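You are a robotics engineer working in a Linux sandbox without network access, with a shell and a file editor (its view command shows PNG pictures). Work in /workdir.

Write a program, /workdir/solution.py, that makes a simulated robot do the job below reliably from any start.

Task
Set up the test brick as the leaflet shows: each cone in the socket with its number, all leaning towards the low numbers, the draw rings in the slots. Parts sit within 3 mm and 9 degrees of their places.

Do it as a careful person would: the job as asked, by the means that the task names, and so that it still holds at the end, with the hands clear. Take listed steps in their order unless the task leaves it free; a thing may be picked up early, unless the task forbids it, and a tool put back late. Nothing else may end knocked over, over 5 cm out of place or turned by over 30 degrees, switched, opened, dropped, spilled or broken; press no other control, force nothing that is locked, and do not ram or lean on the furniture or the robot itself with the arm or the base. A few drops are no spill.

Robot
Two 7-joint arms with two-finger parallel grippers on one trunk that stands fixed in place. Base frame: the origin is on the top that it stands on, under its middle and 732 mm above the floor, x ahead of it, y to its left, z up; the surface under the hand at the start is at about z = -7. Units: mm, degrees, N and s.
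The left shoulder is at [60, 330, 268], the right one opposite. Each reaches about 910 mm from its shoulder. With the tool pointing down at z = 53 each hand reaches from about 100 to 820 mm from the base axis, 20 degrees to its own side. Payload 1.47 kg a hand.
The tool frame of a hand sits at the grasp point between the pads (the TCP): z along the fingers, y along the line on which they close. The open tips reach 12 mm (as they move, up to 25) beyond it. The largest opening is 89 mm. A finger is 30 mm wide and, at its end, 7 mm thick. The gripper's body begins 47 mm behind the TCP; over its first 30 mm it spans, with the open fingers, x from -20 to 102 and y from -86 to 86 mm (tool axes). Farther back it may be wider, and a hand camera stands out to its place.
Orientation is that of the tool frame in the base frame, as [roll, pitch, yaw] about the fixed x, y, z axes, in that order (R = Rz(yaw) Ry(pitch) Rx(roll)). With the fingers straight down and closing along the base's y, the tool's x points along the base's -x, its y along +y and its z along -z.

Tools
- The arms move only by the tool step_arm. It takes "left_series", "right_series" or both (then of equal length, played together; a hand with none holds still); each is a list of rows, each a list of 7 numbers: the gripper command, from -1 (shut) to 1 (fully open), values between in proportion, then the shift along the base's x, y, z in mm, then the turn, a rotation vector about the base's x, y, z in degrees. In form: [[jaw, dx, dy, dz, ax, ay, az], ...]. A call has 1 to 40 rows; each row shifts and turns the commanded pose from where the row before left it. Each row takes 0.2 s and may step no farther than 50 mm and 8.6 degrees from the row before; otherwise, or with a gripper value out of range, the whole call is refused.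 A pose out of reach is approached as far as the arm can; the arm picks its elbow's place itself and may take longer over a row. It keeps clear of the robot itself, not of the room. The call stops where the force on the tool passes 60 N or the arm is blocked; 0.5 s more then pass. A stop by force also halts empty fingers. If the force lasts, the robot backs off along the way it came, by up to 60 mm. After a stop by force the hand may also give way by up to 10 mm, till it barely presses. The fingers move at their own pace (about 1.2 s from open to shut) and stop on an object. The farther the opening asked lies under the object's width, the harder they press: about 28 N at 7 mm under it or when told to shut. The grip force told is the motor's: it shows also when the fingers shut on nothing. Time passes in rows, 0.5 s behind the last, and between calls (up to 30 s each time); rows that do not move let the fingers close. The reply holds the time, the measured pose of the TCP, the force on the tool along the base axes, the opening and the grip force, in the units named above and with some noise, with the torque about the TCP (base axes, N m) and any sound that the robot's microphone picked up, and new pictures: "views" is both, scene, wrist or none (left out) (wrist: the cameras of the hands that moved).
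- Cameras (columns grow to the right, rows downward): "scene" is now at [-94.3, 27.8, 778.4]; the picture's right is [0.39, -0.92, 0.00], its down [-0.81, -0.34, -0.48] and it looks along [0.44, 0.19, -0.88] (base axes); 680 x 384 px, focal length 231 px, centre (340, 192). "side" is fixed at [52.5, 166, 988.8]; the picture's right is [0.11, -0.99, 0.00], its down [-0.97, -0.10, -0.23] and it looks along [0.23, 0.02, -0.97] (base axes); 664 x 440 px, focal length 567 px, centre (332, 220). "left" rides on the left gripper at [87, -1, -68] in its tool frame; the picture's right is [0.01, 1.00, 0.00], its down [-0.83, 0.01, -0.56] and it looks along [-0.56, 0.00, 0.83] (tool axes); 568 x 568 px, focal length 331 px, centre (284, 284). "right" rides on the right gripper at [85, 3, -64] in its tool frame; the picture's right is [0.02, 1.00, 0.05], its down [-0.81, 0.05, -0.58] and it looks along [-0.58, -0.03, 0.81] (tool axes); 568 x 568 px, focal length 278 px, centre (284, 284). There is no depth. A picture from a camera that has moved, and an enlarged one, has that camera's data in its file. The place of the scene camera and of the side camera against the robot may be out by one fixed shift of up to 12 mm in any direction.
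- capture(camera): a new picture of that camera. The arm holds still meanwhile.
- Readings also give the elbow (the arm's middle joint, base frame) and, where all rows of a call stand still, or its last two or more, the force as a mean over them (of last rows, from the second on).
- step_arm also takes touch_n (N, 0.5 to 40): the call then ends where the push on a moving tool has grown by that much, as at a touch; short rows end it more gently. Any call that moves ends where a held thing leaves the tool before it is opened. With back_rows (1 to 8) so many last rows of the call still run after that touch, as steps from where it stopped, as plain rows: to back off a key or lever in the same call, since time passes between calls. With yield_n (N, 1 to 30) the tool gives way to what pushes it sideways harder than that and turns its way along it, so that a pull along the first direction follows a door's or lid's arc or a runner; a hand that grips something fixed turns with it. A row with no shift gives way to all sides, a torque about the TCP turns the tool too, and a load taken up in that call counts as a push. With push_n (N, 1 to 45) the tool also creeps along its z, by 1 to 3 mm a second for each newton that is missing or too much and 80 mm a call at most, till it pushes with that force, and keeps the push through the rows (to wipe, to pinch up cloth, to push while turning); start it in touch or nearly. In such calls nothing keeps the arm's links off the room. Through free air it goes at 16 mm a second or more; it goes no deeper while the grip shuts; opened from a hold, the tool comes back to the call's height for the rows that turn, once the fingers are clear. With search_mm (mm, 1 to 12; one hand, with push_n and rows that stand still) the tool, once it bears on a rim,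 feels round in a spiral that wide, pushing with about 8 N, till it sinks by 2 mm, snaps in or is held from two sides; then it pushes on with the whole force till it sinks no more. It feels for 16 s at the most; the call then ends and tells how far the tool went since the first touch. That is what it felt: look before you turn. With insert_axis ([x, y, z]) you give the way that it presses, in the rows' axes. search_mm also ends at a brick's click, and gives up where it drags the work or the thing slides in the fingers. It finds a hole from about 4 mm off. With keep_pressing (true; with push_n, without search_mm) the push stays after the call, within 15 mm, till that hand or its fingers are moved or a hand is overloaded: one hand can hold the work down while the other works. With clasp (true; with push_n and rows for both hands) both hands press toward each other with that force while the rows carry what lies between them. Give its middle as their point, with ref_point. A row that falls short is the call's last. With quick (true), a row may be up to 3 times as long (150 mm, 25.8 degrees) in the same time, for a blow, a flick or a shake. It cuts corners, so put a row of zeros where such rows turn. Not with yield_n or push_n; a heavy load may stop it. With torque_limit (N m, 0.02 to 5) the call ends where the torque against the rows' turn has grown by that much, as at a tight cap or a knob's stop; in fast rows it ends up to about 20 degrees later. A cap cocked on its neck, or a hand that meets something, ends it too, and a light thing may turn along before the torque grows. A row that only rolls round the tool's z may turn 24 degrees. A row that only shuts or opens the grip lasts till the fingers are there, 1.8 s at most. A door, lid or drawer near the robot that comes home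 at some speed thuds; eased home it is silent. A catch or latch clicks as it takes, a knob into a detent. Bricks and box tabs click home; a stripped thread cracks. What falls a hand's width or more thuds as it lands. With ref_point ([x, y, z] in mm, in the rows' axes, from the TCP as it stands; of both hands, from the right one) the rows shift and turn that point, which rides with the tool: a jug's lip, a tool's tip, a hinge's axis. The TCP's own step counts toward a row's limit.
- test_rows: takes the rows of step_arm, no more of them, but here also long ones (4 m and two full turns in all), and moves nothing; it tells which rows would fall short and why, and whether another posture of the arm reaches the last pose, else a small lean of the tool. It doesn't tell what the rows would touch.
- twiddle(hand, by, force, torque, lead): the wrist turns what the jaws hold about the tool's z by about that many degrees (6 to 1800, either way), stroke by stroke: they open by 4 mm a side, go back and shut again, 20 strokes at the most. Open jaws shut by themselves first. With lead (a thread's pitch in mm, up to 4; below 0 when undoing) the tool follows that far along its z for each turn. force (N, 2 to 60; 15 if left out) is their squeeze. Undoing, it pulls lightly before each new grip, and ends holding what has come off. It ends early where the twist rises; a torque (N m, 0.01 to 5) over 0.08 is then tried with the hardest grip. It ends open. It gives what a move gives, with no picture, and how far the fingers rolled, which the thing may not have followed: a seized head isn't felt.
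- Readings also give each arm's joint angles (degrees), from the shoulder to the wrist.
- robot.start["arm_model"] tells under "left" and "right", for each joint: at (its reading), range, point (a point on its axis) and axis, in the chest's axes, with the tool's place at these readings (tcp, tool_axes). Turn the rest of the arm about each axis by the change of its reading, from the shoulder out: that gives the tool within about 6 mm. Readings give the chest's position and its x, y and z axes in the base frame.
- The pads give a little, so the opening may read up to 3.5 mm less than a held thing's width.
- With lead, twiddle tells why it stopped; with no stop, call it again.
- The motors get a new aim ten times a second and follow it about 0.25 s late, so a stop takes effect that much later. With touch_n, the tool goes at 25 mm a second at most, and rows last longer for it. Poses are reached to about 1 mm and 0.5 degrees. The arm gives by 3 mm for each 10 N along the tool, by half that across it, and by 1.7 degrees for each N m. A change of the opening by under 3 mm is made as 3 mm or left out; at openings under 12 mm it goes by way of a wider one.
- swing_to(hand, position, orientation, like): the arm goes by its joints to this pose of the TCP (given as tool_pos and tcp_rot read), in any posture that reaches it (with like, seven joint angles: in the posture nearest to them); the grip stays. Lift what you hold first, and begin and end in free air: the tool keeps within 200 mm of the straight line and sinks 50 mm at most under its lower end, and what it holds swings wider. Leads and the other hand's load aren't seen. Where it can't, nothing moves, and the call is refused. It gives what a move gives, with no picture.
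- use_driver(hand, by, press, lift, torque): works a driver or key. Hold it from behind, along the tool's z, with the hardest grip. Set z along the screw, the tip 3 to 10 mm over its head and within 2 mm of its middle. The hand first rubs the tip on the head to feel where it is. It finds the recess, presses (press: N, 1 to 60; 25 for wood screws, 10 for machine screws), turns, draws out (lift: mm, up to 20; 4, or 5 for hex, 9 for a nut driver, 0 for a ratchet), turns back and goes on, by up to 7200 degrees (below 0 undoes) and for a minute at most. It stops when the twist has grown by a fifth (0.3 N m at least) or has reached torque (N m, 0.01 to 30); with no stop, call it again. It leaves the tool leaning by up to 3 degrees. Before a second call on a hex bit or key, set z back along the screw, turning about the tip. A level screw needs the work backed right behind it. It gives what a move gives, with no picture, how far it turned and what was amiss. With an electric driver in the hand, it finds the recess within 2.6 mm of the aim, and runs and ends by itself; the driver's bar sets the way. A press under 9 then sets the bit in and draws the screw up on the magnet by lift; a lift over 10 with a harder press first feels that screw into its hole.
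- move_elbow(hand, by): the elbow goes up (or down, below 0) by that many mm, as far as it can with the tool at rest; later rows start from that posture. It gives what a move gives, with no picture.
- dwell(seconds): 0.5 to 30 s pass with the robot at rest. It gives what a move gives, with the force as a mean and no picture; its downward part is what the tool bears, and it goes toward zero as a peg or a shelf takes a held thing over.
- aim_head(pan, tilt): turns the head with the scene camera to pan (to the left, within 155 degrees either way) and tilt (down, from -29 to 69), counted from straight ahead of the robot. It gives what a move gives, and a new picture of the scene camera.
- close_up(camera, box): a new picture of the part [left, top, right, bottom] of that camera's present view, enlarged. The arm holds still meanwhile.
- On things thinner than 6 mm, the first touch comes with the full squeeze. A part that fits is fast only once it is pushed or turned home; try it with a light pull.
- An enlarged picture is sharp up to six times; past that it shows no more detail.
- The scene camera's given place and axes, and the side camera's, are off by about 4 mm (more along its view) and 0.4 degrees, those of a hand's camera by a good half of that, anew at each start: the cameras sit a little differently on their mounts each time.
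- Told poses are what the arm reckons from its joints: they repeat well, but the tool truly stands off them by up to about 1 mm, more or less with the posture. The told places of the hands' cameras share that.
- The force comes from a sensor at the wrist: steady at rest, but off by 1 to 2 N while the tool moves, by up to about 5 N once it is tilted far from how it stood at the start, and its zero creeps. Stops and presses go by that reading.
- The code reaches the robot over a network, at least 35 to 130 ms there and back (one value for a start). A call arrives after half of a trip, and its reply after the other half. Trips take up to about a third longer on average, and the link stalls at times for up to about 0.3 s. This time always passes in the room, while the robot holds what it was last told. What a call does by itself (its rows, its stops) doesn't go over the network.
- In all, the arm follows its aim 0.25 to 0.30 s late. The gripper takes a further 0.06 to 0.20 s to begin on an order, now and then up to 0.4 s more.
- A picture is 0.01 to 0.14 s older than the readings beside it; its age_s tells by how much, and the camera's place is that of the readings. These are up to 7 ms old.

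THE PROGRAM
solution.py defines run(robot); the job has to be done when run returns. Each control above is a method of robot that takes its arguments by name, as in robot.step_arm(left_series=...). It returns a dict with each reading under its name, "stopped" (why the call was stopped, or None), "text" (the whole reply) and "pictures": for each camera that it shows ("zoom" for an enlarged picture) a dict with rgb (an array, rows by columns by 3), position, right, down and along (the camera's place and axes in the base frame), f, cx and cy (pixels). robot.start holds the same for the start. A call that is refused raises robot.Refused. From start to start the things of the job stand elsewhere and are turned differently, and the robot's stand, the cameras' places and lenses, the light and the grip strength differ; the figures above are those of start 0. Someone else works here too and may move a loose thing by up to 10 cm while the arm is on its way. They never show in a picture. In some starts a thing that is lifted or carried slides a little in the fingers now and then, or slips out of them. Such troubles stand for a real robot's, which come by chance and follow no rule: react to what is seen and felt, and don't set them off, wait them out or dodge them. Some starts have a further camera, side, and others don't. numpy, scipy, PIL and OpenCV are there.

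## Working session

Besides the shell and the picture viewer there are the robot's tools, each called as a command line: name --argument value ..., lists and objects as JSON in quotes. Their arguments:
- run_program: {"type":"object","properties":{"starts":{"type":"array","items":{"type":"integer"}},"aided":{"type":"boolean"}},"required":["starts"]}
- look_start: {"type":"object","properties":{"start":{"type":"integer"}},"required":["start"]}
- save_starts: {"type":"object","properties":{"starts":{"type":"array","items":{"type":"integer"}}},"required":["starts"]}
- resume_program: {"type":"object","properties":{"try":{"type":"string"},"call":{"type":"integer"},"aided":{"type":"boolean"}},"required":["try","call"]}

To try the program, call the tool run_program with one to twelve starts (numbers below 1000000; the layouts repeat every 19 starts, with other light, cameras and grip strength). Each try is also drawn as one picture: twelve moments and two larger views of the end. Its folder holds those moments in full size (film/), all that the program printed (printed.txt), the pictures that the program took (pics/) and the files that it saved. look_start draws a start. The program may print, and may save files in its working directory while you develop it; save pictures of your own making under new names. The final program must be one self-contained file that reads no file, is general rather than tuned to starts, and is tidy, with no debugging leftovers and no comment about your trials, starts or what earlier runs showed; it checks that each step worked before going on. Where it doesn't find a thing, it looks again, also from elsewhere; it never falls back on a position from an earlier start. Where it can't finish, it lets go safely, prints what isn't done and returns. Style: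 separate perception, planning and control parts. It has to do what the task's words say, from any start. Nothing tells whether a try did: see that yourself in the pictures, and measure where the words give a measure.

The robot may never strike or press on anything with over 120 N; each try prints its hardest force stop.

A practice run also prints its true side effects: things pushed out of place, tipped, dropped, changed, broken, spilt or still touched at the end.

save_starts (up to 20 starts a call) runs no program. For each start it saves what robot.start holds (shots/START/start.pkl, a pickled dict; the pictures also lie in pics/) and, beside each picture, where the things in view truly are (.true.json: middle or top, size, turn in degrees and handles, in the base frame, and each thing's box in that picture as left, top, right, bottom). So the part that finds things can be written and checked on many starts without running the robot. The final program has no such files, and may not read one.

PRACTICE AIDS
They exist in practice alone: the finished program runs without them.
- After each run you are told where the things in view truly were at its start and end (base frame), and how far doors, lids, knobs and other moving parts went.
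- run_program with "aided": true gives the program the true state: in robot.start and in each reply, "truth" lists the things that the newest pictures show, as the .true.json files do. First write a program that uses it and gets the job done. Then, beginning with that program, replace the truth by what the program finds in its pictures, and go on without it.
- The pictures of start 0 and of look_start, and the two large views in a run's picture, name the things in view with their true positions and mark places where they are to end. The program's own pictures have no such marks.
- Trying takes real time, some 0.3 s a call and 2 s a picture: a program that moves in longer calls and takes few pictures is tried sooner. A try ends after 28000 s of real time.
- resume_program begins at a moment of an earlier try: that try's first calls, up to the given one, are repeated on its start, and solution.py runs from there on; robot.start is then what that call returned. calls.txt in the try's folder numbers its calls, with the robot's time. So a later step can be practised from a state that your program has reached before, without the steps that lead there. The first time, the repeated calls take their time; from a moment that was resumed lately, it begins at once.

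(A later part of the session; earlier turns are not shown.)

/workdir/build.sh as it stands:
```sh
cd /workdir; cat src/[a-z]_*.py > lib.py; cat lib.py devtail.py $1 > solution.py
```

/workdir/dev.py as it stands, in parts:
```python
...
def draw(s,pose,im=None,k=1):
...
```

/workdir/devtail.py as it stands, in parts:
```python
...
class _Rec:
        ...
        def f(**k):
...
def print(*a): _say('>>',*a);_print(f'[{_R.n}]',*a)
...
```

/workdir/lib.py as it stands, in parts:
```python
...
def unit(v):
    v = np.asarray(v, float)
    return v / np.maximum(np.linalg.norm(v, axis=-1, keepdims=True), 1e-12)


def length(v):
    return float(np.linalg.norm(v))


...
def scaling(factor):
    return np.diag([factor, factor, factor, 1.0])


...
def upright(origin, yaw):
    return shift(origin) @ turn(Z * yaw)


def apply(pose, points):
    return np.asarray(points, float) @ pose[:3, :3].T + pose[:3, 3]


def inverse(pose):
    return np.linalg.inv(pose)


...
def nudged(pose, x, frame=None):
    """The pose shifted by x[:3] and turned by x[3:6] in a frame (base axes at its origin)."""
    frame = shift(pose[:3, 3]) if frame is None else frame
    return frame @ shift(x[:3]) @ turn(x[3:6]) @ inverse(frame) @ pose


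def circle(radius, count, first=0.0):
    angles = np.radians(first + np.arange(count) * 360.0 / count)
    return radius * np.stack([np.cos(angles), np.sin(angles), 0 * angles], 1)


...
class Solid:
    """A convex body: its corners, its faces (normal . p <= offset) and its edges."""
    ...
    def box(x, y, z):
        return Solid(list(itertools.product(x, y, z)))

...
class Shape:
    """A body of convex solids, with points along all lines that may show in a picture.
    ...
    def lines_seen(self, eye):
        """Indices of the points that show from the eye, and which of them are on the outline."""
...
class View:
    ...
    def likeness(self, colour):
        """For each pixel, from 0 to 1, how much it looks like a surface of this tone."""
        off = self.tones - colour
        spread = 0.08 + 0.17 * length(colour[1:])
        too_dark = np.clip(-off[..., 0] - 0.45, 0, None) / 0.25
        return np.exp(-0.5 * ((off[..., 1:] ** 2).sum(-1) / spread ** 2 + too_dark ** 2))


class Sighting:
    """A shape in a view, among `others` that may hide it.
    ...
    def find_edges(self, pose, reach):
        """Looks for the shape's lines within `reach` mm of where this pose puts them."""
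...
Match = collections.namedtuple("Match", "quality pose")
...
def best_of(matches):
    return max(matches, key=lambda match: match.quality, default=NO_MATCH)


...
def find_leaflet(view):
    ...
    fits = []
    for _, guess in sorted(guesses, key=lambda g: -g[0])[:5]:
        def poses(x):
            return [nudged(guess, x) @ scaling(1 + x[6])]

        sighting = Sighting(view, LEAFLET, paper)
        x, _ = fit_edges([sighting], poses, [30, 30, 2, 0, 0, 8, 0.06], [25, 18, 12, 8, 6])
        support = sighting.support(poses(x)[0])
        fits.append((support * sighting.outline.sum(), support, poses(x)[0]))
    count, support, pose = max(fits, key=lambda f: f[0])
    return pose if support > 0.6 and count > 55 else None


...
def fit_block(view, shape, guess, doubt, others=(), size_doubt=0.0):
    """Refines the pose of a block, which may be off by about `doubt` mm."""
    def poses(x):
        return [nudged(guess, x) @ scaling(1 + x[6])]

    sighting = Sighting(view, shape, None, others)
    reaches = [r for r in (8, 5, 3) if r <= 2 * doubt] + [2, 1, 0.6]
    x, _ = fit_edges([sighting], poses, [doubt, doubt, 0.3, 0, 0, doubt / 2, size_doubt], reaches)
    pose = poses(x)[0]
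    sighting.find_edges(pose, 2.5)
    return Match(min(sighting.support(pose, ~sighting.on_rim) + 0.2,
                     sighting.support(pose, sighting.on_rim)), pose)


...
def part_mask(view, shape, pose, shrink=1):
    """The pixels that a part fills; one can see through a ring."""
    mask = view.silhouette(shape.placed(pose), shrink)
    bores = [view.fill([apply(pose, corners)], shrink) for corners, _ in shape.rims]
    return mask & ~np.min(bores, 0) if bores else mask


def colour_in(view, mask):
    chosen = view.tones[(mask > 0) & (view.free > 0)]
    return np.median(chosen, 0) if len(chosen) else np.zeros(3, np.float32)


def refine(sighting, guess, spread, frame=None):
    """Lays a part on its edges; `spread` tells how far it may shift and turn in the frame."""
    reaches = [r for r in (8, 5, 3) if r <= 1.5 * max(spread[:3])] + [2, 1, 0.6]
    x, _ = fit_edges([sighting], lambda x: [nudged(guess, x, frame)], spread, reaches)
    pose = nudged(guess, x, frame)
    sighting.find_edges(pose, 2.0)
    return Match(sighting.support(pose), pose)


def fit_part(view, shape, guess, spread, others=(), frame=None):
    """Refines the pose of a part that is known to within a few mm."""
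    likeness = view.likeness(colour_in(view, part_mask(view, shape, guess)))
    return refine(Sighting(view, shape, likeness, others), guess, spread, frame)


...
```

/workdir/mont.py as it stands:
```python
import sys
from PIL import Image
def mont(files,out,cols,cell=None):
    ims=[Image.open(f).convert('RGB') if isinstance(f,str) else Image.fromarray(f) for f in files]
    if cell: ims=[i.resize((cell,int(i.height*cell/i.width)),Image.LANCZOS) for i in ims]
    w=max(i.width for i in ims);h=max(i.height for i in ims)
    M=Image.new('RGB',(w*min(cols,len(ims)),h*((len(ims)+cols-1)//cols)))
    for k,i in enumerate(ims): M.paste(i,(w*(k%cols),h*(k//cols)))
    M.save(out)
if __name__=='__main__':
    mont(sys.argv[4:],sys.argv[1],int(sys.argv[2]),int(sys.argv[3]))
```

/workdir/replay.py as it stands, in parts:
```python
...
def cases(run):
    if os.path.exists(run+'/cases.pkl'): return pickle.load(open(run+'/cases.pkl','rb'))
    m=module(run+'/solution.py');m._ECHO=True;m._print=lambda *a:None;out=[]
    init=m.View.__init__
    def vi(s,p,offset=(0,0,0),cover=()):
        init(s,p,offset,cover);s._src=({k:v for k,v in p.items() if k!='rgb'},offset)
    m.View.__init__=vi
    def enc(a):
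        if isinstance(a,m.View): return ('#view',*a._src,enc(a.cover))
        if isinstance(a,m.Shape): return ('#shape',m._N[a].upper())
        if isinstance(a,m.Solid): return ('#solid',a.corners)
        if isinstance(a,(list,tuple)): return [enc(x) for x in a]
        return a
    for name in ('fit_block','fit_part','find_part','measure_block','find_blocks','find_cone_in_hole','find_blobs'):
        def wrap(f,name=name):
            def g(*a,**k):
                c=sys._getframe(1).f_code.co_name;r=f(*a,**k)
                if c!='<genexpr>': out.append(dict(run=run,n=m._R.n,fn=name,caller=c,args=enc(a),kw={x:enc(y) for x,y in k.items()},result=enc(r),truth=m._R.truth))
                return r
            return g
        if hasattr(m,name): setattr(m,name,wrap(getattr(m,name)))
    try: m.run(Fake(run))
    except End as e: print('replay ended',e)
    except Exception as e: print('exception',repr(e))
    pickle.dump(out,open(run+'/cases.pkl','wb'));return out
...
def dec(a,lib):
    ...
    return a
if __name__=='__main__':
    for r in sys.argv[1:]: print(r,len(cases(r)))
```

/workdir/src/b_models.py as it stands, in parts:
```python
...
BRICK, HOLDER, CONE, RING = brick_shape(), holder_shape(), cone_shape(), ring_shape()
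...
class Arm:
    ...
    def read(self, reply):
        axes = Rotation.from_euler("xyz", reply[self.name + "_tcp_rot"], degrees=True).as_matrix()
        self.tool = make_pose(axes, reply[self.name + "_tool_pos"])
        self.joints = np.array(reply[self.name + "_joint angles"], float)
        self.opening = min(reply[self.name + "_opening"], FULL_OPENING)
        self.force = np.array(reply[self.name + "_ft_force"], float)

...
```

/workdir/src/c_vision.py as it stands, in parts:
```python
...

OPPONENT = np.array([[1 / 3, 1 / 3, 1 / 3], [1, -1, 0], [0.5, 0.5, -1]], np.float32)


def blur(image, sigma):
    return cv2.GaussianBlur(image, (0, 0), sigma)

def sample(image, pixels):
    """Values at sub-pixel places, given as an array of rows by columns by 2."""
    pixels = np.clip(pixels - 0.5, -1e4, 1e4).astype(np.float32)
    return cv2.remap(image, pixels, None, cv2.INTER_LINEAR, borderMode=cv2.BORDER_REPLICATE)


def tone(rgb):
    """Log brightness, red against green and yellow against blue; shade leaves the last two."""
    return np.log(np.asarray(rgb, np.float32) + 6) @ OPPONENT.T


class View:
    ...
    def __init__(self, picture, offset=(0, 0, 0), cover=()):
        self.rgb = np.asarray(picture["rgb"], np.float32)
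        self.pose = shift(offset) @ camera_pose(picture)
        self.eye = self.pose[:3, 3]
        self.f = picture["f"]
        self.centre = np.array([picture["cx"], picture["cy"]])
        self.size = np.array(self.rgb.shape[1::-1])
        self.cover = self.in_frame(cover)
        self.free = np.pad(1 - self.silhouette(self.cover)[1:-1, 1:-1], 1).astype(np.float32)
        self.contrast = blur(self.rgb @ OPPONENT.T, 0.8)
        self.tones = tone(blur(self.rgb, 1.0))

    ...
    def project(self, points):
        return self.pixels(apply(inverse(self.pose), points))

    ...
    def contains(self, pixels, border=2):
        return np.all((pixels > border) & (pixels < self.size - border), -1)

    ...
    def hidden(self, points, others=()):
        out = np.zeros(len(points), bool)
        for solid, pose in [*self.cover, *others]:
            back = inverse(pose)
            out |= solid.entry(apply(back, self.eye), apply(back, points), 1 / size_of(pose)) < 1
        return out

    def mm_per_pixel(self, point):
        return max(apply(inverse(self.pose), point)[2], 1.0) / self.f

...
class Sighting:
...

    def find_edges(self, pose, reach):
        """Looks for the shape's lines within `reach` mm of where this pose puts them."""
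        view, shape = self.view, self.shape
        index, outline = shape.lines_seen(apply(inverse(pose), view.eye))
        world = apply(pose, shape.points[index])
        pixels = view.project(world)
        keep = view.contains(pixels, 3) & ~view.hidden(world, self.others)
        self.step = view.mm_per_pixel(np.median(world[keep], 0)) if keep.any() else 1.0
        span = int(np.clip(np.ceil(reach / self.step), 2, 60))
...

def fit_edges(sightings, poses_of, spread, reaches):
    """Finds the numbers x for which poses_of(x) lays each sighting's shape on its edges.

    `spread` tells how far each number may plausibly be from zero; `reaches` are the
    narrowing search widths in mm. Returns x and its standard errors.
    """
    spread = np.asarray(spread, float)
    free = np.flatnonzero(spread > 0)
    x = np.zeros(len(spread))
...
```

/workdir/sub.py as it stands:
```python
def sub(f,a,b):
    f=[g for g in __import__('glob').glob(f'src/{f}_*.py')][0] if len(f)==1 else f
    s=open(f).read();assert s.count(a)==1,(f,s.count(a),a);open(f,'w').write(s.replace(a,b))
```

```bash
cd /workdir; export OMP_NUM_THREADS=1; (python replay.py runs/008_start0 runs/008_start3 & python replay.py runs/008_start1; wait); cat > show.py <<'E'
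"""show.py RUN:N[:fn] ... draws the stored (or re-run with -r) results"""
from dev import *;import lib,replay,sys;from lib import *
def overlay(c,rerun=False):
    a=replay.dec(c['args'],lib);v=a[0]
    r=getattr(lib,c['fn'])(*a,**{k:replay.dec(x,lib) for k,x in c['kw'].items()}) if rerun else c['result']
    if c['fn']=='find_cone_in_hole': r=r[0];sh=CONE;oth=a[2]
    else: sh=a[1];oth=next((x for x in a[2:] if isinstance(x,list) and x and isinstance(x[0],list) and isinstance(x[0][0],Solid)),[])
    if c['fn']=='find_blocks': r=r[0] if r else (0,None)
    q,pose=r;im=np.ascontiguousarray(np.uint8(np.clip(v.rgb*min(2,110/v.rgb.mean()),0,255)))
    if pose is not None:
        s=Sighting(v,sh,v.likeness(colour_in(v,part_mask(v,sh,pose))) if sh in(CONE,RING) else None,oth);s.find_edges(pose,2);im=draw(s,pose,im)
    cv2.putText(im,f"{c['run'][5:]}:{c['n']} {c['caller']} {q:.2f}",(5,18),0,.6,(255,255,0),2);return im
if __name__=='__main__':
    ims=[]
    for x in sys.argv[1:]:
        if x[0]=='-': continue
        r,n,*fn=x.split(':');r=glob.glob('runs/'+r.replace('_','_start'))[0]
        for c in replay.cases(r):
            if c['n']==int(n) and c['fn'] not in('find_blobs','measure_block') and (not fn or c['fn']==fn[0]): ims.append(overlay(c,'-r' in sys.argv))
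    mont(ims,'v/a.png',3 if len(ims)>4 else 2,480 if len(ims)>4 else 568)
E
grep -h "fit_part" runs/008*/trace.txt | awk '$5<0.8' | cut -c1-130; grep -h "_block" runs/008*/trace.txt | grep -v find_bl| awk '$5<0.6' | cut -c1-130; sed -n '/^\[16[0-9]\]/,/^\[185/p' runs/008_start0/trace.txt | cut -c1-140 | head -30
```

```text
runs/008_start1 234
runs/008_start0 90
runs/008_start3 91
[150]   see_hold fit_part cone 0.06 [268.   64.9 145.5] yaw -101.2 tilt 0.8 ERR [-0.  -0.1  0.5] -0.2 t0
[152]   see_hold fit_part cone 0.05 [267.6  66.   80. ] yaw -100.9 tilt 0.5 ERR [-0.4  1.  -0. ] 0.1 t0
[160]   confirm fit_part cone 0.22 [267.8  65.   52.3] yaw -100.7 tilt 0.4 ERR [-0.2 -0.   0.3] -0.7 t0
[194]   see_hold fit_part cone 0.29 [ 487.6 -136.7   81.8] yaw -47.3 tilt 1.0 ERR [ 1.6  0.3 -0.2] 0.7 t3
[236]   confirm fit_part cone 0.52 [175.7 -54.7  41. ] yaw -166.3 tilt 0.0 ERR [-0.3  0.3 -1. ] -0.3 t0
[241]   confirm fit_part cone 0.44 [176.4 -54.5  40.9] yaw -168.2 tilt 0.4 ERR [ 0.4  0.5 -1.1] -2.2 t0
[253]   confirm fit_part cone 0.60 [176.  -54.9  40.9] yaw -167.1 tilt 0.6 ERR [ 0.   0.1 -1.1] -1.1 t0
[258]   confirm fit_part cone 0.43 [176.4 -54.4  40.9] yaw -168.3 tilt 0.6 ERR [ 0.4  0.6 -1.1] -2.3 t0
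[270]   confirm fit_part cone 0.55 [176.4 -54.9  40.8] yaw -168.3 tilt 0.9 ERR [ 0.4  0.1 -1.2] -2.3 t0
[131]   see_hold fit_part cone 0.53 [366.4 115.5 145.2] yaw -122.9 tilt 1.3 ERR [ 0.4 -0.5  1.2] 0.1 t0
[149]   confirm fit_part cone 0.74 [663.9 301.4  38.4] yaw -89.1 tilt 0.0 ERR [-0.1  0.4  1.4] -0.1 t0
[159]   see_hold fit_part cone 0.61 [343.7  78.3 144.5] yaw -122.8 tilt 1.5 ERR [-0.3  0.3  1.5] 0.2 t2
[161]   see_hold fit_part cone 0.75 [344.   77.4  81.2] yaw -124.0 tilt 0.2 ERR [-1.  -0.6  1.2] -0.0 t1
[177]   confirm fit_part ring 0.73 [154.   73.4  20.6] yaw 115.0 tilt 0.0 ERR [-0.  -0.6  0.6] 0.0 t0
[180]   track_block fit_block brick 0.33 [256.8 150.1   9.2] yaw -100.4 tilt 0.0 ERR [-0.2  0.1  0.2] -0.4 t0
[188]   track_block fit_block brick 0.35 [256.9 150.1   9.2] yaw -100.4 tilt 0.0 ERR [-0.1  0.1  0.2] -0.4 t0
[196]   track_block fit_block brick 0.41 [256.6 149.9   9.1] yaw -100.4 tilt 0.0 ERR [-0.4 -0.1  0.1] -0.4 t0
[101]   track_block fit_block brick 0.40 [ 471.1 -154.    11. ] yaw -47.3 tilt 0.0 ERR [ 1.1  2.  -3. ] -0.3 t0
[106]   track_block fit_block brick 0.31 [ 468.5 -157.7   10.9] yaw -47.3 tilt 0.0 ERR [-1.5 -1.7 -3.1] -0.3 t0
[111]   track_block fit_block brick 0.34 [ 472.3 -153.4   11. ] yaw -47.2 tilt 0.0 ERR [ 2.3  2.6 -3. ] -0.2 t0
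[11]   track_block fit_block brick 0.43 [366.2 160.6  10.8] yaw -123.7 tilt 0.0 ERR [-0.8 -1.4  2.8] 0.3 t0
[24]   track_block fit_block holder 0.25 [640.2 309.7   2.1] yaw -127.2 tilt 0.0 ERR [-2.8 -7.3  1.1] -0.2 t0
[49]   insert fit_block brick 0.42 [367.3 162.7   9.2] yaw -123.7 tilt 0.0 ERR [0.3 0.7 1.2] 0.3 t0
[161]   insert fit_block brick 0.42 [367.5 160.9   9.6] yaw -123.7 tilt 0.0 ERR [-0.5 -1.1  1.6] 0.3 t0
[187]   track_block fit_block brick 0.44 [368.7 158.8   9.7] yaw -124.0 tilt 0.0 ERR [ 0.7 -1.2  1.7] 0.0 t0
[195]   track_block fit_block brick 0.50 [368.8 158.8   9.2] yaw -123.9 tilt 0.0 ERR [ 0.8 -1.2  1.2] 0.1 t0
[203]   track_block fit_block brick 0.40 [368.9 158.9   9.2] yaw -123.8 tilt 0.0 ERR [ 0.9 -1.1  1.2] 0.2 t0
[160]   confirm fit_part cone 0.22 [267.8  65.   52.3] yaw -100.7 tilt 0.4 ERR [-0.2 -0.   0.3] -0.7 t0
[160] >> cone 12 does not stand in its place
[164]   blobs [[283, 243]]
[165]   blobs [[277, 286]]
[165]   spot_part find_part ring 0.76 [191.7  -3.5  20.9] yaw 96.4 tilt 0.0 ERR [-0.3  0.5 -0.1] -0.6 t0
[165] CHOOSE ring 1 left 2.26 0.00 15.05 [-68.5 358.5  49.7   0.   -0.  -15.1] [-57.9 285.7  71.7   0.   -0.  -42.5]
[166]   grip 35.05 34.80 [0.  0.1 0.1]
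[169]   confirm fit_part ring 0.88 [191.6  -3.9  20.6] yaw 96.5 tilt 0.0 ERR [-0.4  0.1 -0.4] -0.5 t0
[171]   confirm fit_part ring 0.80 [191.9  -3.5  20.8] yaw 96.5 tilt 0.0 ERR [-0.1  0.5 -0.2] -0.5 t0
[175]   settle [ 0.   0.4 -0.   0.2  0.1  0.4]
[176]   grip 0.00 14.80 [ 0.1 -0.1 -0.1]
[180]   track_block fit_block brick 0.33 [256.8 150.1   9.2] yaw -100.4 tilt 0.0 ERR [-0.2  0.1  0.2] -0.4 t0
[180]   find_blocks brick [0.4, 0.31, 0.16] [256.8 150.1   9.2] yaw -100.4 tilt 0.0 ERR [-0.2  0.1  0.2] -0.4 t0
[181]   find_blocks brick [0.39, 0.35, 0.13] [234.   25.4   9.2] yaw -100.3 tilt 0.0 ERR [ -23.  -124.6    0.2] -0.3 t0
[182]   find_blocks brick [0.08] [294.1 273.6   9.2] yaw -102.8 tilt 0.0 ERR [ 37.1 123.6   0.2] -2.8 t0
[183]   find_blocks brick [0.93, 0.33, 0.31, 0.26] [256.4 152.8   9.1] yaw -100.3 tilt 0.0 ERR [-0.6  2.8  0.1] -0.3 t0
[184]   find_blocks brick [0.76, 0.24, 0.13] [256.4 152.5   9.2] yaw -100.5 tilt 0.0 ERR [-0.6  2.5  0.2] -0.5 t0
[184] >> a block was moved
[188]   track_block fit_block brick 0.35 [256.9 150.1   9.2] yaw -100.4 tilt 0.0 ERR [-0.1  0.1  0.2] -0.4 t0
[188]   find_blocks brick [0.39, 0.3, 0.24] [256.9 150.1   9.2] yaw -100.4 tilt 0.0 ERR [-0.1  0.1  0.2] -0.4 t0
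[189]   find_blocks brick [0.34, 0.34, 0.15] [233.9  25.1   9.2] yaw -100.3 tilt 0.0 ERR [ -23.1 -124.9    0.2] -0.3 t0
[190]   find_blocks brick [0.14] [311.7 273.5   9.2] yaw 90.7 tilt 0.0 ERR [ 54.7 123.5   0.2] -169.3 t0
[191]   find_blocks brick [0.9, 0.35, 0.28, 0.24] [256.4 152.8   9.2] yaw -100.4 tilt 0.0 ERR [-0.6  2.8  0.2] -0.4 t0
[192]   find_blocks brick [0.77, 0.22, 0.18] [256.4 152.5   9.2] yaw -100.5 tilt 0.0 ERR [-0.6  2.5  0.2] -0.5 t0
[192] >> a block was moved
[196]   track_block fit_block brick 0.41 [256.6 149.9   9.1] yaw -100.4 tilt 0.0 ERR [-0.4 -0.1  0.1] -0.4 t0
[196]   find_blocks brick [0.43, 0.23] [256.6 149.8   9.2] yaw -100.4 tilt 0.0 ERR [-0.4 -0.2  0.2] -0.4 t0
[197]   find_blocks brick [0.39, 0.39, 0.15] [256.5 149.7   9.2] yaw -100.4 tilt 0.0 ERR [-0.5 -0.3  0.2] -0.4 t0
[198]   find_blocks brick [0.2] [311.7 272.9   9.2] yaw 90.5 tilt 0.0 ERR [ 54.7 122.9   0.2] -169.5 t0
[199]   find_blocks brick [0.9, 0.4, 0.3, 0.27] [256.3 152.9   9.1] yaw -100.2 tilt 0.0 ERR [-0.7  2.9  0.1] -0.2 t0
```

```bash
cd /workdir; python show.py 008_0:150 008_0:152:fit_part 008_0:160 008_0:180:fit_block 008_1:194:fit_part 008_1:236 008_1:241 008_3:131 008_3:161:fit_block;  head -100 runs/008_start1/trace.txt | cut -c1-110 | awk 'NR<45'
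```

```text
[0] calibrate [0.7 0.1 1.1]
[0] calibrate [ 2.9  3.4 -2.7]
[1]   find_blocks brick [1.0, 0.64, 0.56, 0.28] [ 472.6 -153.2   11. ] yaw -47.6 tilt 0.0 ERR [ 2.6  2.8 -3. ]
[2]   find_blocks brick [0.97, 0.45, 0.27, 0.16] [ 472.6 -153.1   11. ] yaw -47.6 tilt 0.0 ERR [ 2.6  2.9 -3. 
[2]   find_blocks holder [0.84, 0.44, 0.37, 0.32] [217.  -86.5   4. ] yaw -74.4 tilt 0.0 ERR [ 6.   3.5 -3. ] 
[3]   find_blocks holder [0.82, 0.37, 0.23] [216.6 -86.2   4. ] yaw -74.5 tilt 0.0 ERR [ 5.6  3.8 -3. ] -0.5 t
[3]   blobs [[390, 190], [422, 120], [403, 156]]
[4]   blobs [[337, 200], [415, 17]]
[4]   spot_part find_part ring 0.40 [ 326.8 -260.8   15.6] yaw 169.3 tilt 77.4 ERR [ 8.8  1.2 -9.4] -8.7 t0
[5]   blobs [[337, 195]]
[5]   spot_part find_part ring 0.55 [ 600.4 -466.4   22.7] yaw 80.1 tilt 0.0 ERR [-1.6  7.6 -2.3] 7.1 t0
[6]   blobs [[335, 196], [256, 370], [443, 7]]
[6]   spot_part find_part ring 0.44 [ 447.7 -341.2   22.8] yaw 36.1 tilt 0.0 ERR [ 3.7  5.8 -2.2] -7.9 t0
[6]   blobs [[390, 190], [422, 120], [403, 156]]
[7]   blobs [[337, 200], [415, 17]]
[7]   spot_part find_part ring 0.42 [ 326.8 -260.8   15.6] yaw 169.3 tilt 77.4 ERR [ 8.8  1.2 -9.4] -8.7 t0
[8]   blobs [[337, 195]]
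[8]   spot_part find_part ring 0.55 [ 600.4 -466.4   22.7] yaw 80.0 tilt 0.0 ERR [-1.6  7.6 -2.3] 7.0 t0
[9]   blobs [[335, 196], [256, 370], [443, 7]]
[9]   spot_part find_part ring 0.44 [ 447.7 -341.2   22.8] yaw 36.0 tilt 0.0 ERR [ 3.7  5.8 -2.2] -8.0 t0
[9]   blobs [[390, 190], [422, 120], [403, 156]]
[10]   blobs [[337, 200], [415, 17]]
[10]   spot_part find_part ring 0.40 [ 326.8 -260.7   15.6] yaw 169.3 tilt 77.4 ERR [ 8.8  1.3 -9.4] -8.7 t0
[11]   blobs [[337, 195]]
[11]   spot_part find_part ring 0.55 [ 600.4 -466.4   22.7] yaw 80.0 tilt 0.0 ERR [-1.6  7.6 -2.3] 7.0 t0
[12]   blobs [[335, 196], [256, 370], [443, 7]]
[12]   spot_part find_part ring 0.44 [ 447.7 -341.2   22.8] yaw 36.1 tilt 0.0 ERR [ 3.7  5.8 -2.2] -7.9 t0
[13]   blobs [[183, 219], [357, 272], [280, 252], [436, 350]]
[14]   blobs [[336, 225]]
[14]   spot_part find_part ring 0.55 [ 607.8 -464.9   22.7] yaw 75.4 tilt 0.0 ERR [ 5.8  9.1 -2.3] 2.4 t0
[15]   blobs [[333, 226]]
[15]   spot_part find_part ring 0.43 [ 329.3 -256.9   15.6] yaw 179.1 tilt 77.4 ERR [11.3  5.1 -9.4] 1.1 t0
[16]   blobs [[333, 226]]
[16]   spot_part find_part ring 0.39 [ 449.8 -340.5   22.7] yaw 46.6 tilt 0.0 ERR [ 5.8  6.5 -2.3] 2.6 t0
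[17]   blobs []
[17]   blobs [[183, 219], [357, 272], [280, 252], [436, 350]]
[18]   blobs [[336, 225]]
[18]   spot_part find_part ring 0.55 [ 607.8 -465.    22.7] yaw 75.4 tilt 0.0 ERR [ 5.8  9.  -2.3] 2.4 t0
[19]   blobs [[333, 226]]
[19]   spot_part find_part ring 0.43 [ 329.3 -256.9   15.6] yaw 179.0 tilt 77.4 ERR [11.3  5.1 -9.4] 1.0 t0
[20]   blobs [[333, 226]]
[20]   spot_part find_part ring 0.39 [ 449.8 -340.5   22.7] yaw 46.6 tilt 0.0 ERR [ 5.8  6.5 -2.3] 2.6 t0
[21]   blobs []
[21]   blobs [[183, 219], [357, 272], [280, 252], [436, 350]]
```

View /workdir/v/a.png

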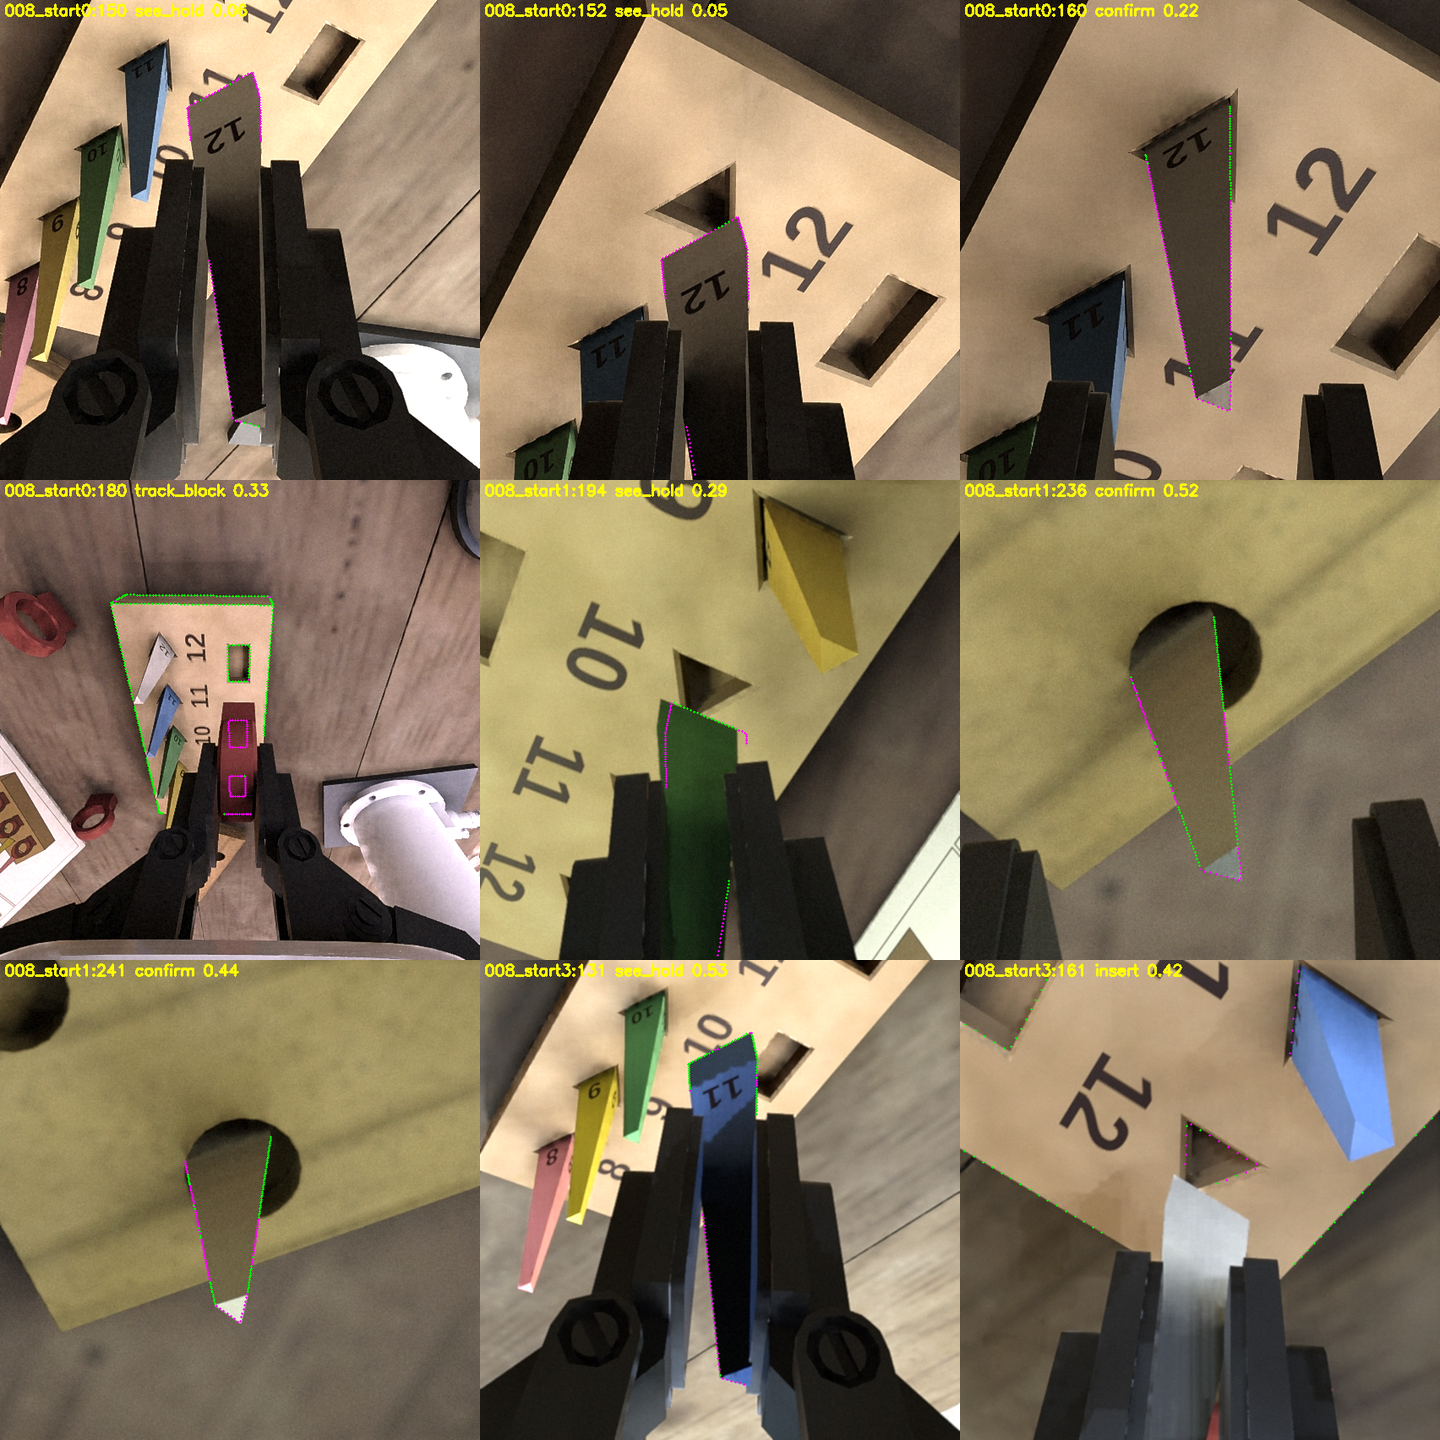

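```bash
cd /workdir; grep -h "TOUCH" runs/008*/trace.txt | cut -c1-100; sed -n '/^\[18[0-9]\]/,/^\[203/p' runs/008_start1/trace.txt | cut -c1-130 | head -20; grep -h "gauge\|  !\|STOP" runs/008*/trace.txt | cut -c1-200; grep -h "hole" runs/008*/trace.txt | cut -c1-130
```

```text
[52]   TOUCH True [ 0.5 -0.2  5.3 -0.   0.  -0.3] [0.  0.  0.6]
[79]   TOUCH True [-0.3 -0.3  5.2  0.1 -0.4 -0. ] [0.  0.3 0.9]
[106]   TOUCH True [ 0.3 -0.2  5.5 -0.   0.1 -0. ] [0.  0.3 0.8]
[133]   TOUCH True [ 0.1 -0.1  5.1  0.1 -0.1  0. ] [0.1 0.1 0.7]
[157]   TOUCH True [-0.2  0.4  4.8 -0.1 -0.1  0.3] [0.  0.  0.5]
[149]   TOUCH True [ 0.6  0.3  5.   0.1 -0.2  0.2] [0.2 0.  0.1]
[174]   TOUCH True [ 0.3 -0.1  4.8  0.1  0.1  0.1] [-0.3 -0.1  0.5]
[199]   TOUCH True [0.8 0.7 5.  0.  0.2 0.1] [0.1 1.1 0.1]
[228]   TOUCH True [ 0.7  0.1  4.8  0.  -0.3  0. ] [-0.3  0.1 -0.1]
[54]   TOUCH True [ 1.3 -0.2  5.3 -0.1  0.1 -0.1] [0.2 0.1 0.2]
[82]   TOUCH True [ 0.  -0.2  4.6  0.3  0.4  0. ] [ 0.  -0.2  0.6]
[110]   TOUCH True [ 1.2  0.3  5.   0.  -0.1 -0.2] [-0.4 -0.2  0.3]
[138]   TOUCH True [ 0.3  0.2  5.2 -0.1 -0.1  0.2] [-0.2  0.   0.5]
[165]   TOUCH True [-0.3 -0.5  4.7  0.1 -0.   0.1] [ 0.3 -0.2  0.1]
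[182]   confirm fit_part cone 0.98 [ 198.  -137.7   40.9] yaw -65.2 tilt 0.0 ERR [-0.   0.3 -1.1] 0.8 t0
[185]   confirm fit_part cone 0.99 [ 198.6 -138.5   41. ] yaw -65.5 tilt 0.0 ERR [ 0.6 -0.5 -1. ] 0.5 t0
[186]   settle [-0.  -0.1  0.2  0.1  0.3 -0.2]
[187]   grip 0.00 10.80 [ 0.1  0.2 -0.4]
[191]   track_block fit_block brick 0.94 [ 470.5 -154.8   13.5] yaw -47.5 tilt 0.0 ERR [-0.5  1.2 -0.5] 0.5 t0
[192]   see_hold fit_part cone 0.99 [ 487.7 -136.9  148.3] yaw -47.0 tilt 0.1 ERR [ 0.7  0.1 -0.7] -0.0 t0
[194]   insert fit_block brick 0.89 [ 470.1 -154.8   13.5] yaw -47.5 tilt 0.0 ERR [-0.9  1.2 -0.5] 0.5 t0
[194]   see_hold fit_part cone 0.29 [ 487.6 -136.7   81.8] yaw -47.3 tilt 1.0 ERR [ 1.6  0.3 -0.2] 0.7 t3
[198]   settle [ 0.3  0.4 -0.2 -0.1  0.2  0.1]
[199]   TOUCH True [0.8 0.7 5.  0.  0.2 0.1] [0.1 1.1 0.1]
[200]   grip 22.30 22.50 [ 0.   0.  -0.5]
[202]   confirm fit_part cone 0.96 [ 487.7 -137.    54.9] yaw -47.2 tilt 0.2 ERR [-0.3  1.  -0.1] 0.8 t0
[203] CHOOSE cone 11 right 2.98 0.00 11.12 [ 42.4 270.   63.3   6.4   3.4  28. ] [ 20.6 485.2  77.2  -5.7   4.5 141.9]
[23] gauge -6.80 0.9967 [([227.0, 113.0, 32.0], [-7.0, 25.0])]
[113] gauge -2.15 0.9567 [([217.0, 108.0, 30.0], [-2.0, 29.0])]
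[21] gauge -6.89 1.0004 [([229.0, 114.0, 32.0], [-8.0, 24.0])]
[27]   hole 0.96 [374.  23.  75.] [401.7 442.6  38.2] yaw 9.1 tilt 0.0 ERR [ 0.7 -1.4  0.2] 0.1 t0
[27]   hole 1.00 [445.   8.  16.] [358.9 380.3  38.2] yaw -120.6 tilt 0.0 ERR [-0.1  0.3  0.2] -0.6 t0
[27]   hole 0.05 [404. -18.  35.] [320.2 321.5  38.2] yaw 56.8 tilt 0.0 ERR [-1.8  6.5  0.2] 15.8 t0
[27]   hole 0.99 [444.  44.  23.] [341.5 446.   38.2] yaw 35.2 tilt 0.0 ERR [-0.5  1.   0.2] 0.2 t0
[27]   hole 0.97 [412. -21. -28.] [293.7 371.5  38.2] yaw -14.4 tilt 0.0 ERR [-0.3  0.5  0.2] -0.4 t0
[31]   hole 0.97 [497.  16.  61.] [401.3 443.3  38. ] yaw 7.9 tilt 0.0 ERR [ 0.3 -0.7  0. ] -1.1 t0
[31]   hole 1.00 [490.  10.  17.] [359.5 379.8  38.1] yaw -118.2 tilt 0.0 ERR [ 0.5 -0.2  0.1] 1.8 t0
[31]   hole 0.76 [447. -18.  31.] [322.  316.3  38.1] yaw 40.0 tilt 0.0 ERR [0.  1.3 0.1] -1.0 t0
[31]   hole 0.98 [487.  37.  17.] [341.9 445.5  38. ] yaw 34.4 tilt 0.0 ERR [-0.1  0.5  0. ] -0.6 t0
[31]   hole 1.00 [435. -14. -22.] [294.1 371.   38. ] yaw -15.5 tilt 0.0 ERR [ 0.1 -0.   0. ] -1.5 t0
[117]   hole 0.99 [464.  15. 101.] [214.5 -17.4  41. ] yaw -130.6 tilt 0.0 ERR [-0.5  0.6 -1. ] 4.4 t0
[117]   hole 1.00 [473.  43.  20.] [232.8 -83.   41. ] yaw -92.7 tilt 0.0 ERR [-0.2  1.  -1. ] 1.3 t0
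[117]   hole 0.67 [444. -29. -29.] [ 251.7 -148.5   41. ] yaw -138.8 tilt 0.0 ERR [ 0.7  0.5 -1. ] 2.2 t0
[117]   hole 0.50 [491.   1.  17.] [176.1 -54.8  41. ] yaw -164.5 tilt 0.0 ERR [ 0.1  0.2 -1. ] 1.5 t0
[117]   hole 0.96 [414. -40.  52.] [ 197.3 -137.5   41. ] yaw -65.7 tilt 0.0 ERR [-0.7  0.5 -1. ] 0.3 t0
[121]   hole 0.80 [443.  10.  89.] [214.9 -17.5  41. ] yaw -135.2 tilt 0.0 ERR [-0.1  0.5 -1. ] -0.2 t0
[121]   hole 0.89 [390.  58.  27.] [233.2 -82.1  40.9] yaw -91.4 tilt 0.0 ERR [ 0.2  1.9 -1.1] 2.6 t0
[121]   hole 0.60 [414. -42. -48.] [ 251.6 -148.5   40.9] yaw -142.0 tilt 0.0 ERR [ 0.6  0.5 -1.1] -1.0 t0
[121]   hole 0.59 [469.  -4.   5.] [176.2 -54.9  40.9] yaw -168.0 tilt 0.0 ERR [ 0.2  0.1 -1.1] -2.0 t0
[121]   hole 0.96 [367. -43.  41.] [ 197.7 -137.2   40.9] yaw -65.7 tilt 0.0 ERR [-0.3  0.8 -1.1] 0.3 t0
[125]   hole 1.00 [443.  13.  97.] [215.4 -16.4  40.9] yaw -135.0 tilt 0.0 ERR [ 0.4  1.6 -1.1] 0.0 t0
[125]   hole 0.92 [462.  40.  11.] [234.9 -82.4  41. ] yaw -93.4 tilt 0.0 ERR [ 1.9  1.6 -1. ] 0.6 t0
[125]   hole 0.98 [416. -43. -50.] [ 252.2 -148.3   40.9] yaw -139.6 tilt 0.0 ERR [ 1.2  0.7 -1.1] 1.4 t0
[125]   hole 0.99 [498.  -0.  15.] [176.8 -54.1  41. ] yaw -166.7 tilt 0.0 ERR [ 0.8  0.9 -1. ] -0.7 t0
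[125]   hole 0.98 [444. -38.  38.] [ 197.8 -137.6   40.9] yaw -67.5 tilt 0.0 ERR [-0.2  0.4 -1.1] -1.5 t0
[26]   hole 0.96 [409. -44.  33.] [709.1 355.9  38.3] yaw -174.1 tilt 0.0 ERR [ 1.1 -0.1  1.3] 1.9 t0
[26]   hole 0.98 [499.   0.   5.] [665.  301.1  38.3] yaw -88.9 tilt 0.0 ERR [1.  0.1 1.3] 0.1 t0
[26]   hole 0.96 [463.  41.  15.] [619.7 242.9  38.3] yaw 157.6 tilt 0.0 ERR [ 0.7 -0.1  1.3] -1.4 t0
[26]   hole 0.97 [445.   5.  95.] [650.2 367.6  38.3] yaw 22.0 tilt 0.0 ERR [ 1.2 -0.4  1.3] 22.0 t0
[26]   hole 0.89 [397. -22. -48.] [597.4 297.5  38.3] yaw -9.1 tilt 0.0 ERR [ 2.4 -1.5  1.3] 2.9 t0
[30]   hole 0.99 [481. -39.  10.] [707.6 355.5  38.5] yaw -177.5 tilt 0.0 ERR [-0.4 -0.5  1.5] -1.5 t0
[30]   hole 1.00 [513.  -2.  -1.] [663.5 300.9  38.5] yaw -89.3 tilt 0.0 ERR [-0.5 -0.1  1.5] -0.3 t0
[30]   hole 0.93 [498.  35.  12.] [618.3 243.2  38.5] yaw 157.9 tilt 0.0 ERR [-0.7  0.2  1.5] -1.1 t0
[30]   hole 0.92 [502.   1.  68.] [649.1 367.4  38.5] yaw -0.9 tilt 0.0 ERR [ 0.1 -0.6  1.5] -0.9 t0
[30]   hole 0.95 [481. -28. -58.] [594.2 298.6  38.5] yaw -13.1 tilt 0.0 ERR [-0.8 -0.4  1.5] -1.1 t0
```

```bash
cd /workdir; python - <<'E'
from sub import sub
s=open('src/c_vision.py').read()
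a=s.index('    def find_edges(self');b=s.index('def fit_edges')
new='''    def scan(self, pose, reach):
        """Reads the picture across the shape's lines, to `reach` mm on either side of them."""
        view, shape = self.view, self.shape
        index, outline = shape.lines_seen(apply(inverse(pose), view.eye))
        world = apply(pose, shape.points[index])
        pixels = view.project(world)
        keep = view.contains(pixels, 3) & ~view.hidden(world, self.others)
        if not keep.any():
            return None
        index, outline, pixels = index[keep], outline[keep], pixels[keep]
        step = view.mm_per_pixel(np.median(world[keep], 0))
        along, out = (view.project(apply(pose, shape.points[index] + 0.1 * d[index])) - pixels
                      for d in (shape.along, shape.out))
        along = unit(along)
        normals = along[:, ::-1] * [1, -1]
        normals *= np.where((normals * out).sum(1) < 0, -1, 1)[:, None]
        span = int(np.clip(np.ceil(reach / step), 2, 60))
        probe = pixels[:, None] + np.arange(-span - 3, span + 4)[:, None] * normals[:, None]
        profile = np.mean([sample(view.contrast, probe + k * along[:, None])
                           for k in (-1.5, 0, 1.5)], 0)
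        slope = (profile[:, 2:] - profile[:, :-2]) / 2
        strength = np.linalg.norm(slope, axis=2)
        a, b, c = strength[:, 1:-3], strength[:, 2:-2], strength[:, 3:-1]
        fine = np.clip(0.5 * (a - c) / np.minimum(a - 2 * b + c, -1e-6), -0.5, 0.5)
        return Scan(index, outline, pixels, normals, step, probe, np.arange(-span, span + 1) + fine,
                    b * ((b >= a) & (b >= c)), slope[:, 2:-2, 0] < 0)

    def find_edges(self, pose, reach):
        """Picks for each point of the shape's lines the likeliest edge near it."""
        scan = self.scan(pose, reach)
        if scan is None:
            self.points, self.found, self.normals = np.zeros((1, 3)), np.zeros(2), np.zeros((1, 2))
            self.weights, self.step = np.zeros(1), 1.0
            return
        span = scan.offsets.shape[1] // 2
        if self.likeness is None:
            fits = np.where(scan.darkens, 1.0, 0.4 * ~self.shape.on_rim[scan.index, None])
        else:
            like = sample(self.likeness, scan.probe)
            fits = np.where(scan.outline[:, None], np.clip(like[:, :-6] - like[:, 6:], 0.12, 1),
                            0.5 * (reach < 1.5))
        score = np.sqrt(scan.peaks) * fits * np.exp(-0.5 * (scan.offsets / span) ** 2)
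        pick = np.arange(len(score)), score.argmax(1)
        self.points, self.normals, self.step = self.shape.points[scan.index], scan.normals, scan.step
        self.found = scan.pixels + scan.offsets[pick][:, None] * scan.normals
        self.weights = np.clip((scan.peaks[pick] - 0.7) / 2.5, 0, 1) * np.clip(fits[pick] * 4, 0, 1)

    def misses(self, pose):
        """How far, in pixels, the lines at this pose lie from the edges found."""
        return ((self.view.project(apply(pose, self.points)) - self.found) * self.normals).sum(1)

    def support(self, pose, rims_only=False):
        """The share of the shape's lines that lies on clear edges; the outline counts most."""
        scan = self.scan(pose, 1.5)
        if scan is None:
            return 0.0
        clear = (np.clip(scan.peaks / self.view.grain - 2, 0, 1)
                 * np.clip(4 * scan.peaks / (scan.peaks.max(1, keepdims=True) + 1e-6), 0, 1))
        hits = (clear * np.exp(-(scan.offsets / max(1.6, 0.5 / scan.step)) ** 2)).max(1)
        on_rim = self.shape.on_rim[scan.index]
        weights = on_rim if rims_only else np.where(scan.outline | on_rim, 1.0, 0.3)
        return float(hits @ weights / max(weights.sum(), 30))


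'''
open('src/c_vision.py','w').write(s[:a]+new+s[b:])
sub('c','''np.float32)


def blur''','''np.float32)
Scan = collections.namedtuple("Scan", "index outline pixels normals step probe offsets peaks darkens")


def blur''')
sub('c','''        self.tones = tone(''','''        slopes = np.linalg.norm(self.contrast[::3, 2::3] - self.contrast[::3, :-2:3], axis=2) / 2
        self.grain = max(0.25, float(np.percentile(slopes, 40)))
        self.tones = tone(''')
sub('d',"fits.append((support * sighting.outline.sum(),","fits.append((support * len(sighting.points),")
sub('d','''    sighting.find_edges(pose, 2.5)
    return Match(min(sighting.support(pose, ~sighting.on_rim) + 0.2,
                     sighting.support(pose, sighting.on_rim)), pose)
''','''    quality = sighting.support(pose)
    return Match(min(quality, sighting.support(pose, rims_only=True)) if size_doubt else quality, pose)
''')
sub('d','''    sighting.find_edges(pose, 2.0)
''','')
sub('d','''    return refine(Sighting(view, shape, likeness, others), guess, spread, frame)
''','''    sighting = Sighting(view, shape, likeness, others)
    match = refine(sighting, guess, spread, frame)
    if match.quality > 0.9:
        return match
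    starts = [nudged(guess, 1.5 * sign * step, frame)
              for step in np.diag(spread) if step.max() >= 2 for sign in (1, -1)]
    rival = best_of(refine(sighting, start, np.minimum(spread, [2, 2, 2, 9, 9, 9]), frame)
                    for start in starts)
    return rival if rival.quality > match.quality + 0.04 else match
''')
E
sh build.sh
cat > t16.py <<'E'
from dev import *;import lib,replay,sys;from lib import *
def mk(p):
    R,half,bev,bevr,ax,fx,fy,bore=p
    def hoop(r,y): return circle(r,36)[:,[0,2,1]]+[0,y,ax]
    disc=Solid(np.vstack([hoop(R-bevr,-half),hoop(R,bev-half),hoop(R,half-bev),hoop(R-bevr,half)]))
    foot=Solid.box((-fx/2,fx/2),(-fy/2,fy/2),(0,18))
    return Shape([disc,foot],[(hoop(bore,-half),-Y),(hoop(bore,half)[::-1],Y)],1.2)
D=[]
for run,sc,tb in(('runs/007_start2',1.0058,-1),('runs/008_start0',.9967,-6.9),('runs/008_start1',.955,-1.9),('runs/008_start3',1.002,-7.5)):
    seen=set()
    for c in replay.cases(run):
        if c['fn'] in('fit_part','find_part') and c['args'][1][1]=='RING':
            v=replay.dec(c['args'][0],lib)
            m=apply(c['result'][1],RING.middle);T=[t for t in c['truth'] if t['name']=='draw ring']
            if not T: continue
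            t=min(T,key=lambda t:length(m-t['centre']))
            key=(tuple(np.round(v.eye/5)),tuple(t['centre']))
            if v.size[0]!=568 or key in seen or length(m-t['centre'])>15: continue
            seen.add(key);p=upright([*t['centre'][:2],tb],t['yaw'])@scaling(sc)
            D.append((v,p,v.likeness(colour_in(v,part_mask(v,RING,p)))))
D=D[:16];print(len(D))
def ev(p,show=False):
    sh=mk(p);out=[];ims=[]
    for v,P,l in D:
        s=Sighting(v,sh,l);f=lambda x:[nudged(P,x)]
        x,_=fit_edges([s],f,[1,1,.15,0,0,1],[2,1]);q=f(x)[0];out.append(s.support(q))
        if show:
            s.find_edges(q,1);im=draw(s,q,k=2);u=s.view.project(apply(q,RING.middle)).astype(int)*2;r=int(75/s.step);ims.append(cv2.resize(im[max(0,u[1]-r):u[1]+r,max(0,u[0]-r):u[0]+r],(400,400)))
    if show: mont(ims[::2],'v/a.png',4);print(np.array(out))
    return -np.mean(out)
p=np.array([21.9,7.55,1.7,1.7,33.6,29.8,16.,15]);b=ev(p);print(b)
for st in (.4,.2,.1):
  for it in range(2):
    for i in range(8):
        for sg in (1,-1):
            q=p.copy();q[i]+=sg*st;e=ev(q)
            if e<b: b,p=e,q;break
    print(p,b)
ev(p,True)
E
time python t16.py
```

```text
16
-0.8145476196042493
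[21.9   7.55  1.7   1.7  33.2  29.8  16.   15.4 ] -0.85418008284211
[21.9   7.55  1.7   1.7  33.6  29.8  16.   15.8 ] -0.8889626133193036
[21.9   7.55  1.7   1.7  33.4  29.8  16.   15.8 ] -0.8954085683611086
[21.9   7.55  1.5   1.7  33.2  29.8  16.   15.8 ] -0.898036096022294
[21.9   7.55  1.5   1.6  33.1  29.9  16.   15.9 ] -0.9025225645785364
[21.9   7.55  1.5   1.6  33.1  29.9  16.   15.9 ] -0.9025225645785364
[0.91 0.97 0.92 0.98 0.94 0.87 0.93 0.81 0.92 0.92 0.91 0.94 0.9  0.71 0.9  0.91]
real	0m12.680s
user	0m12.570s
sys	0m0.248s
```

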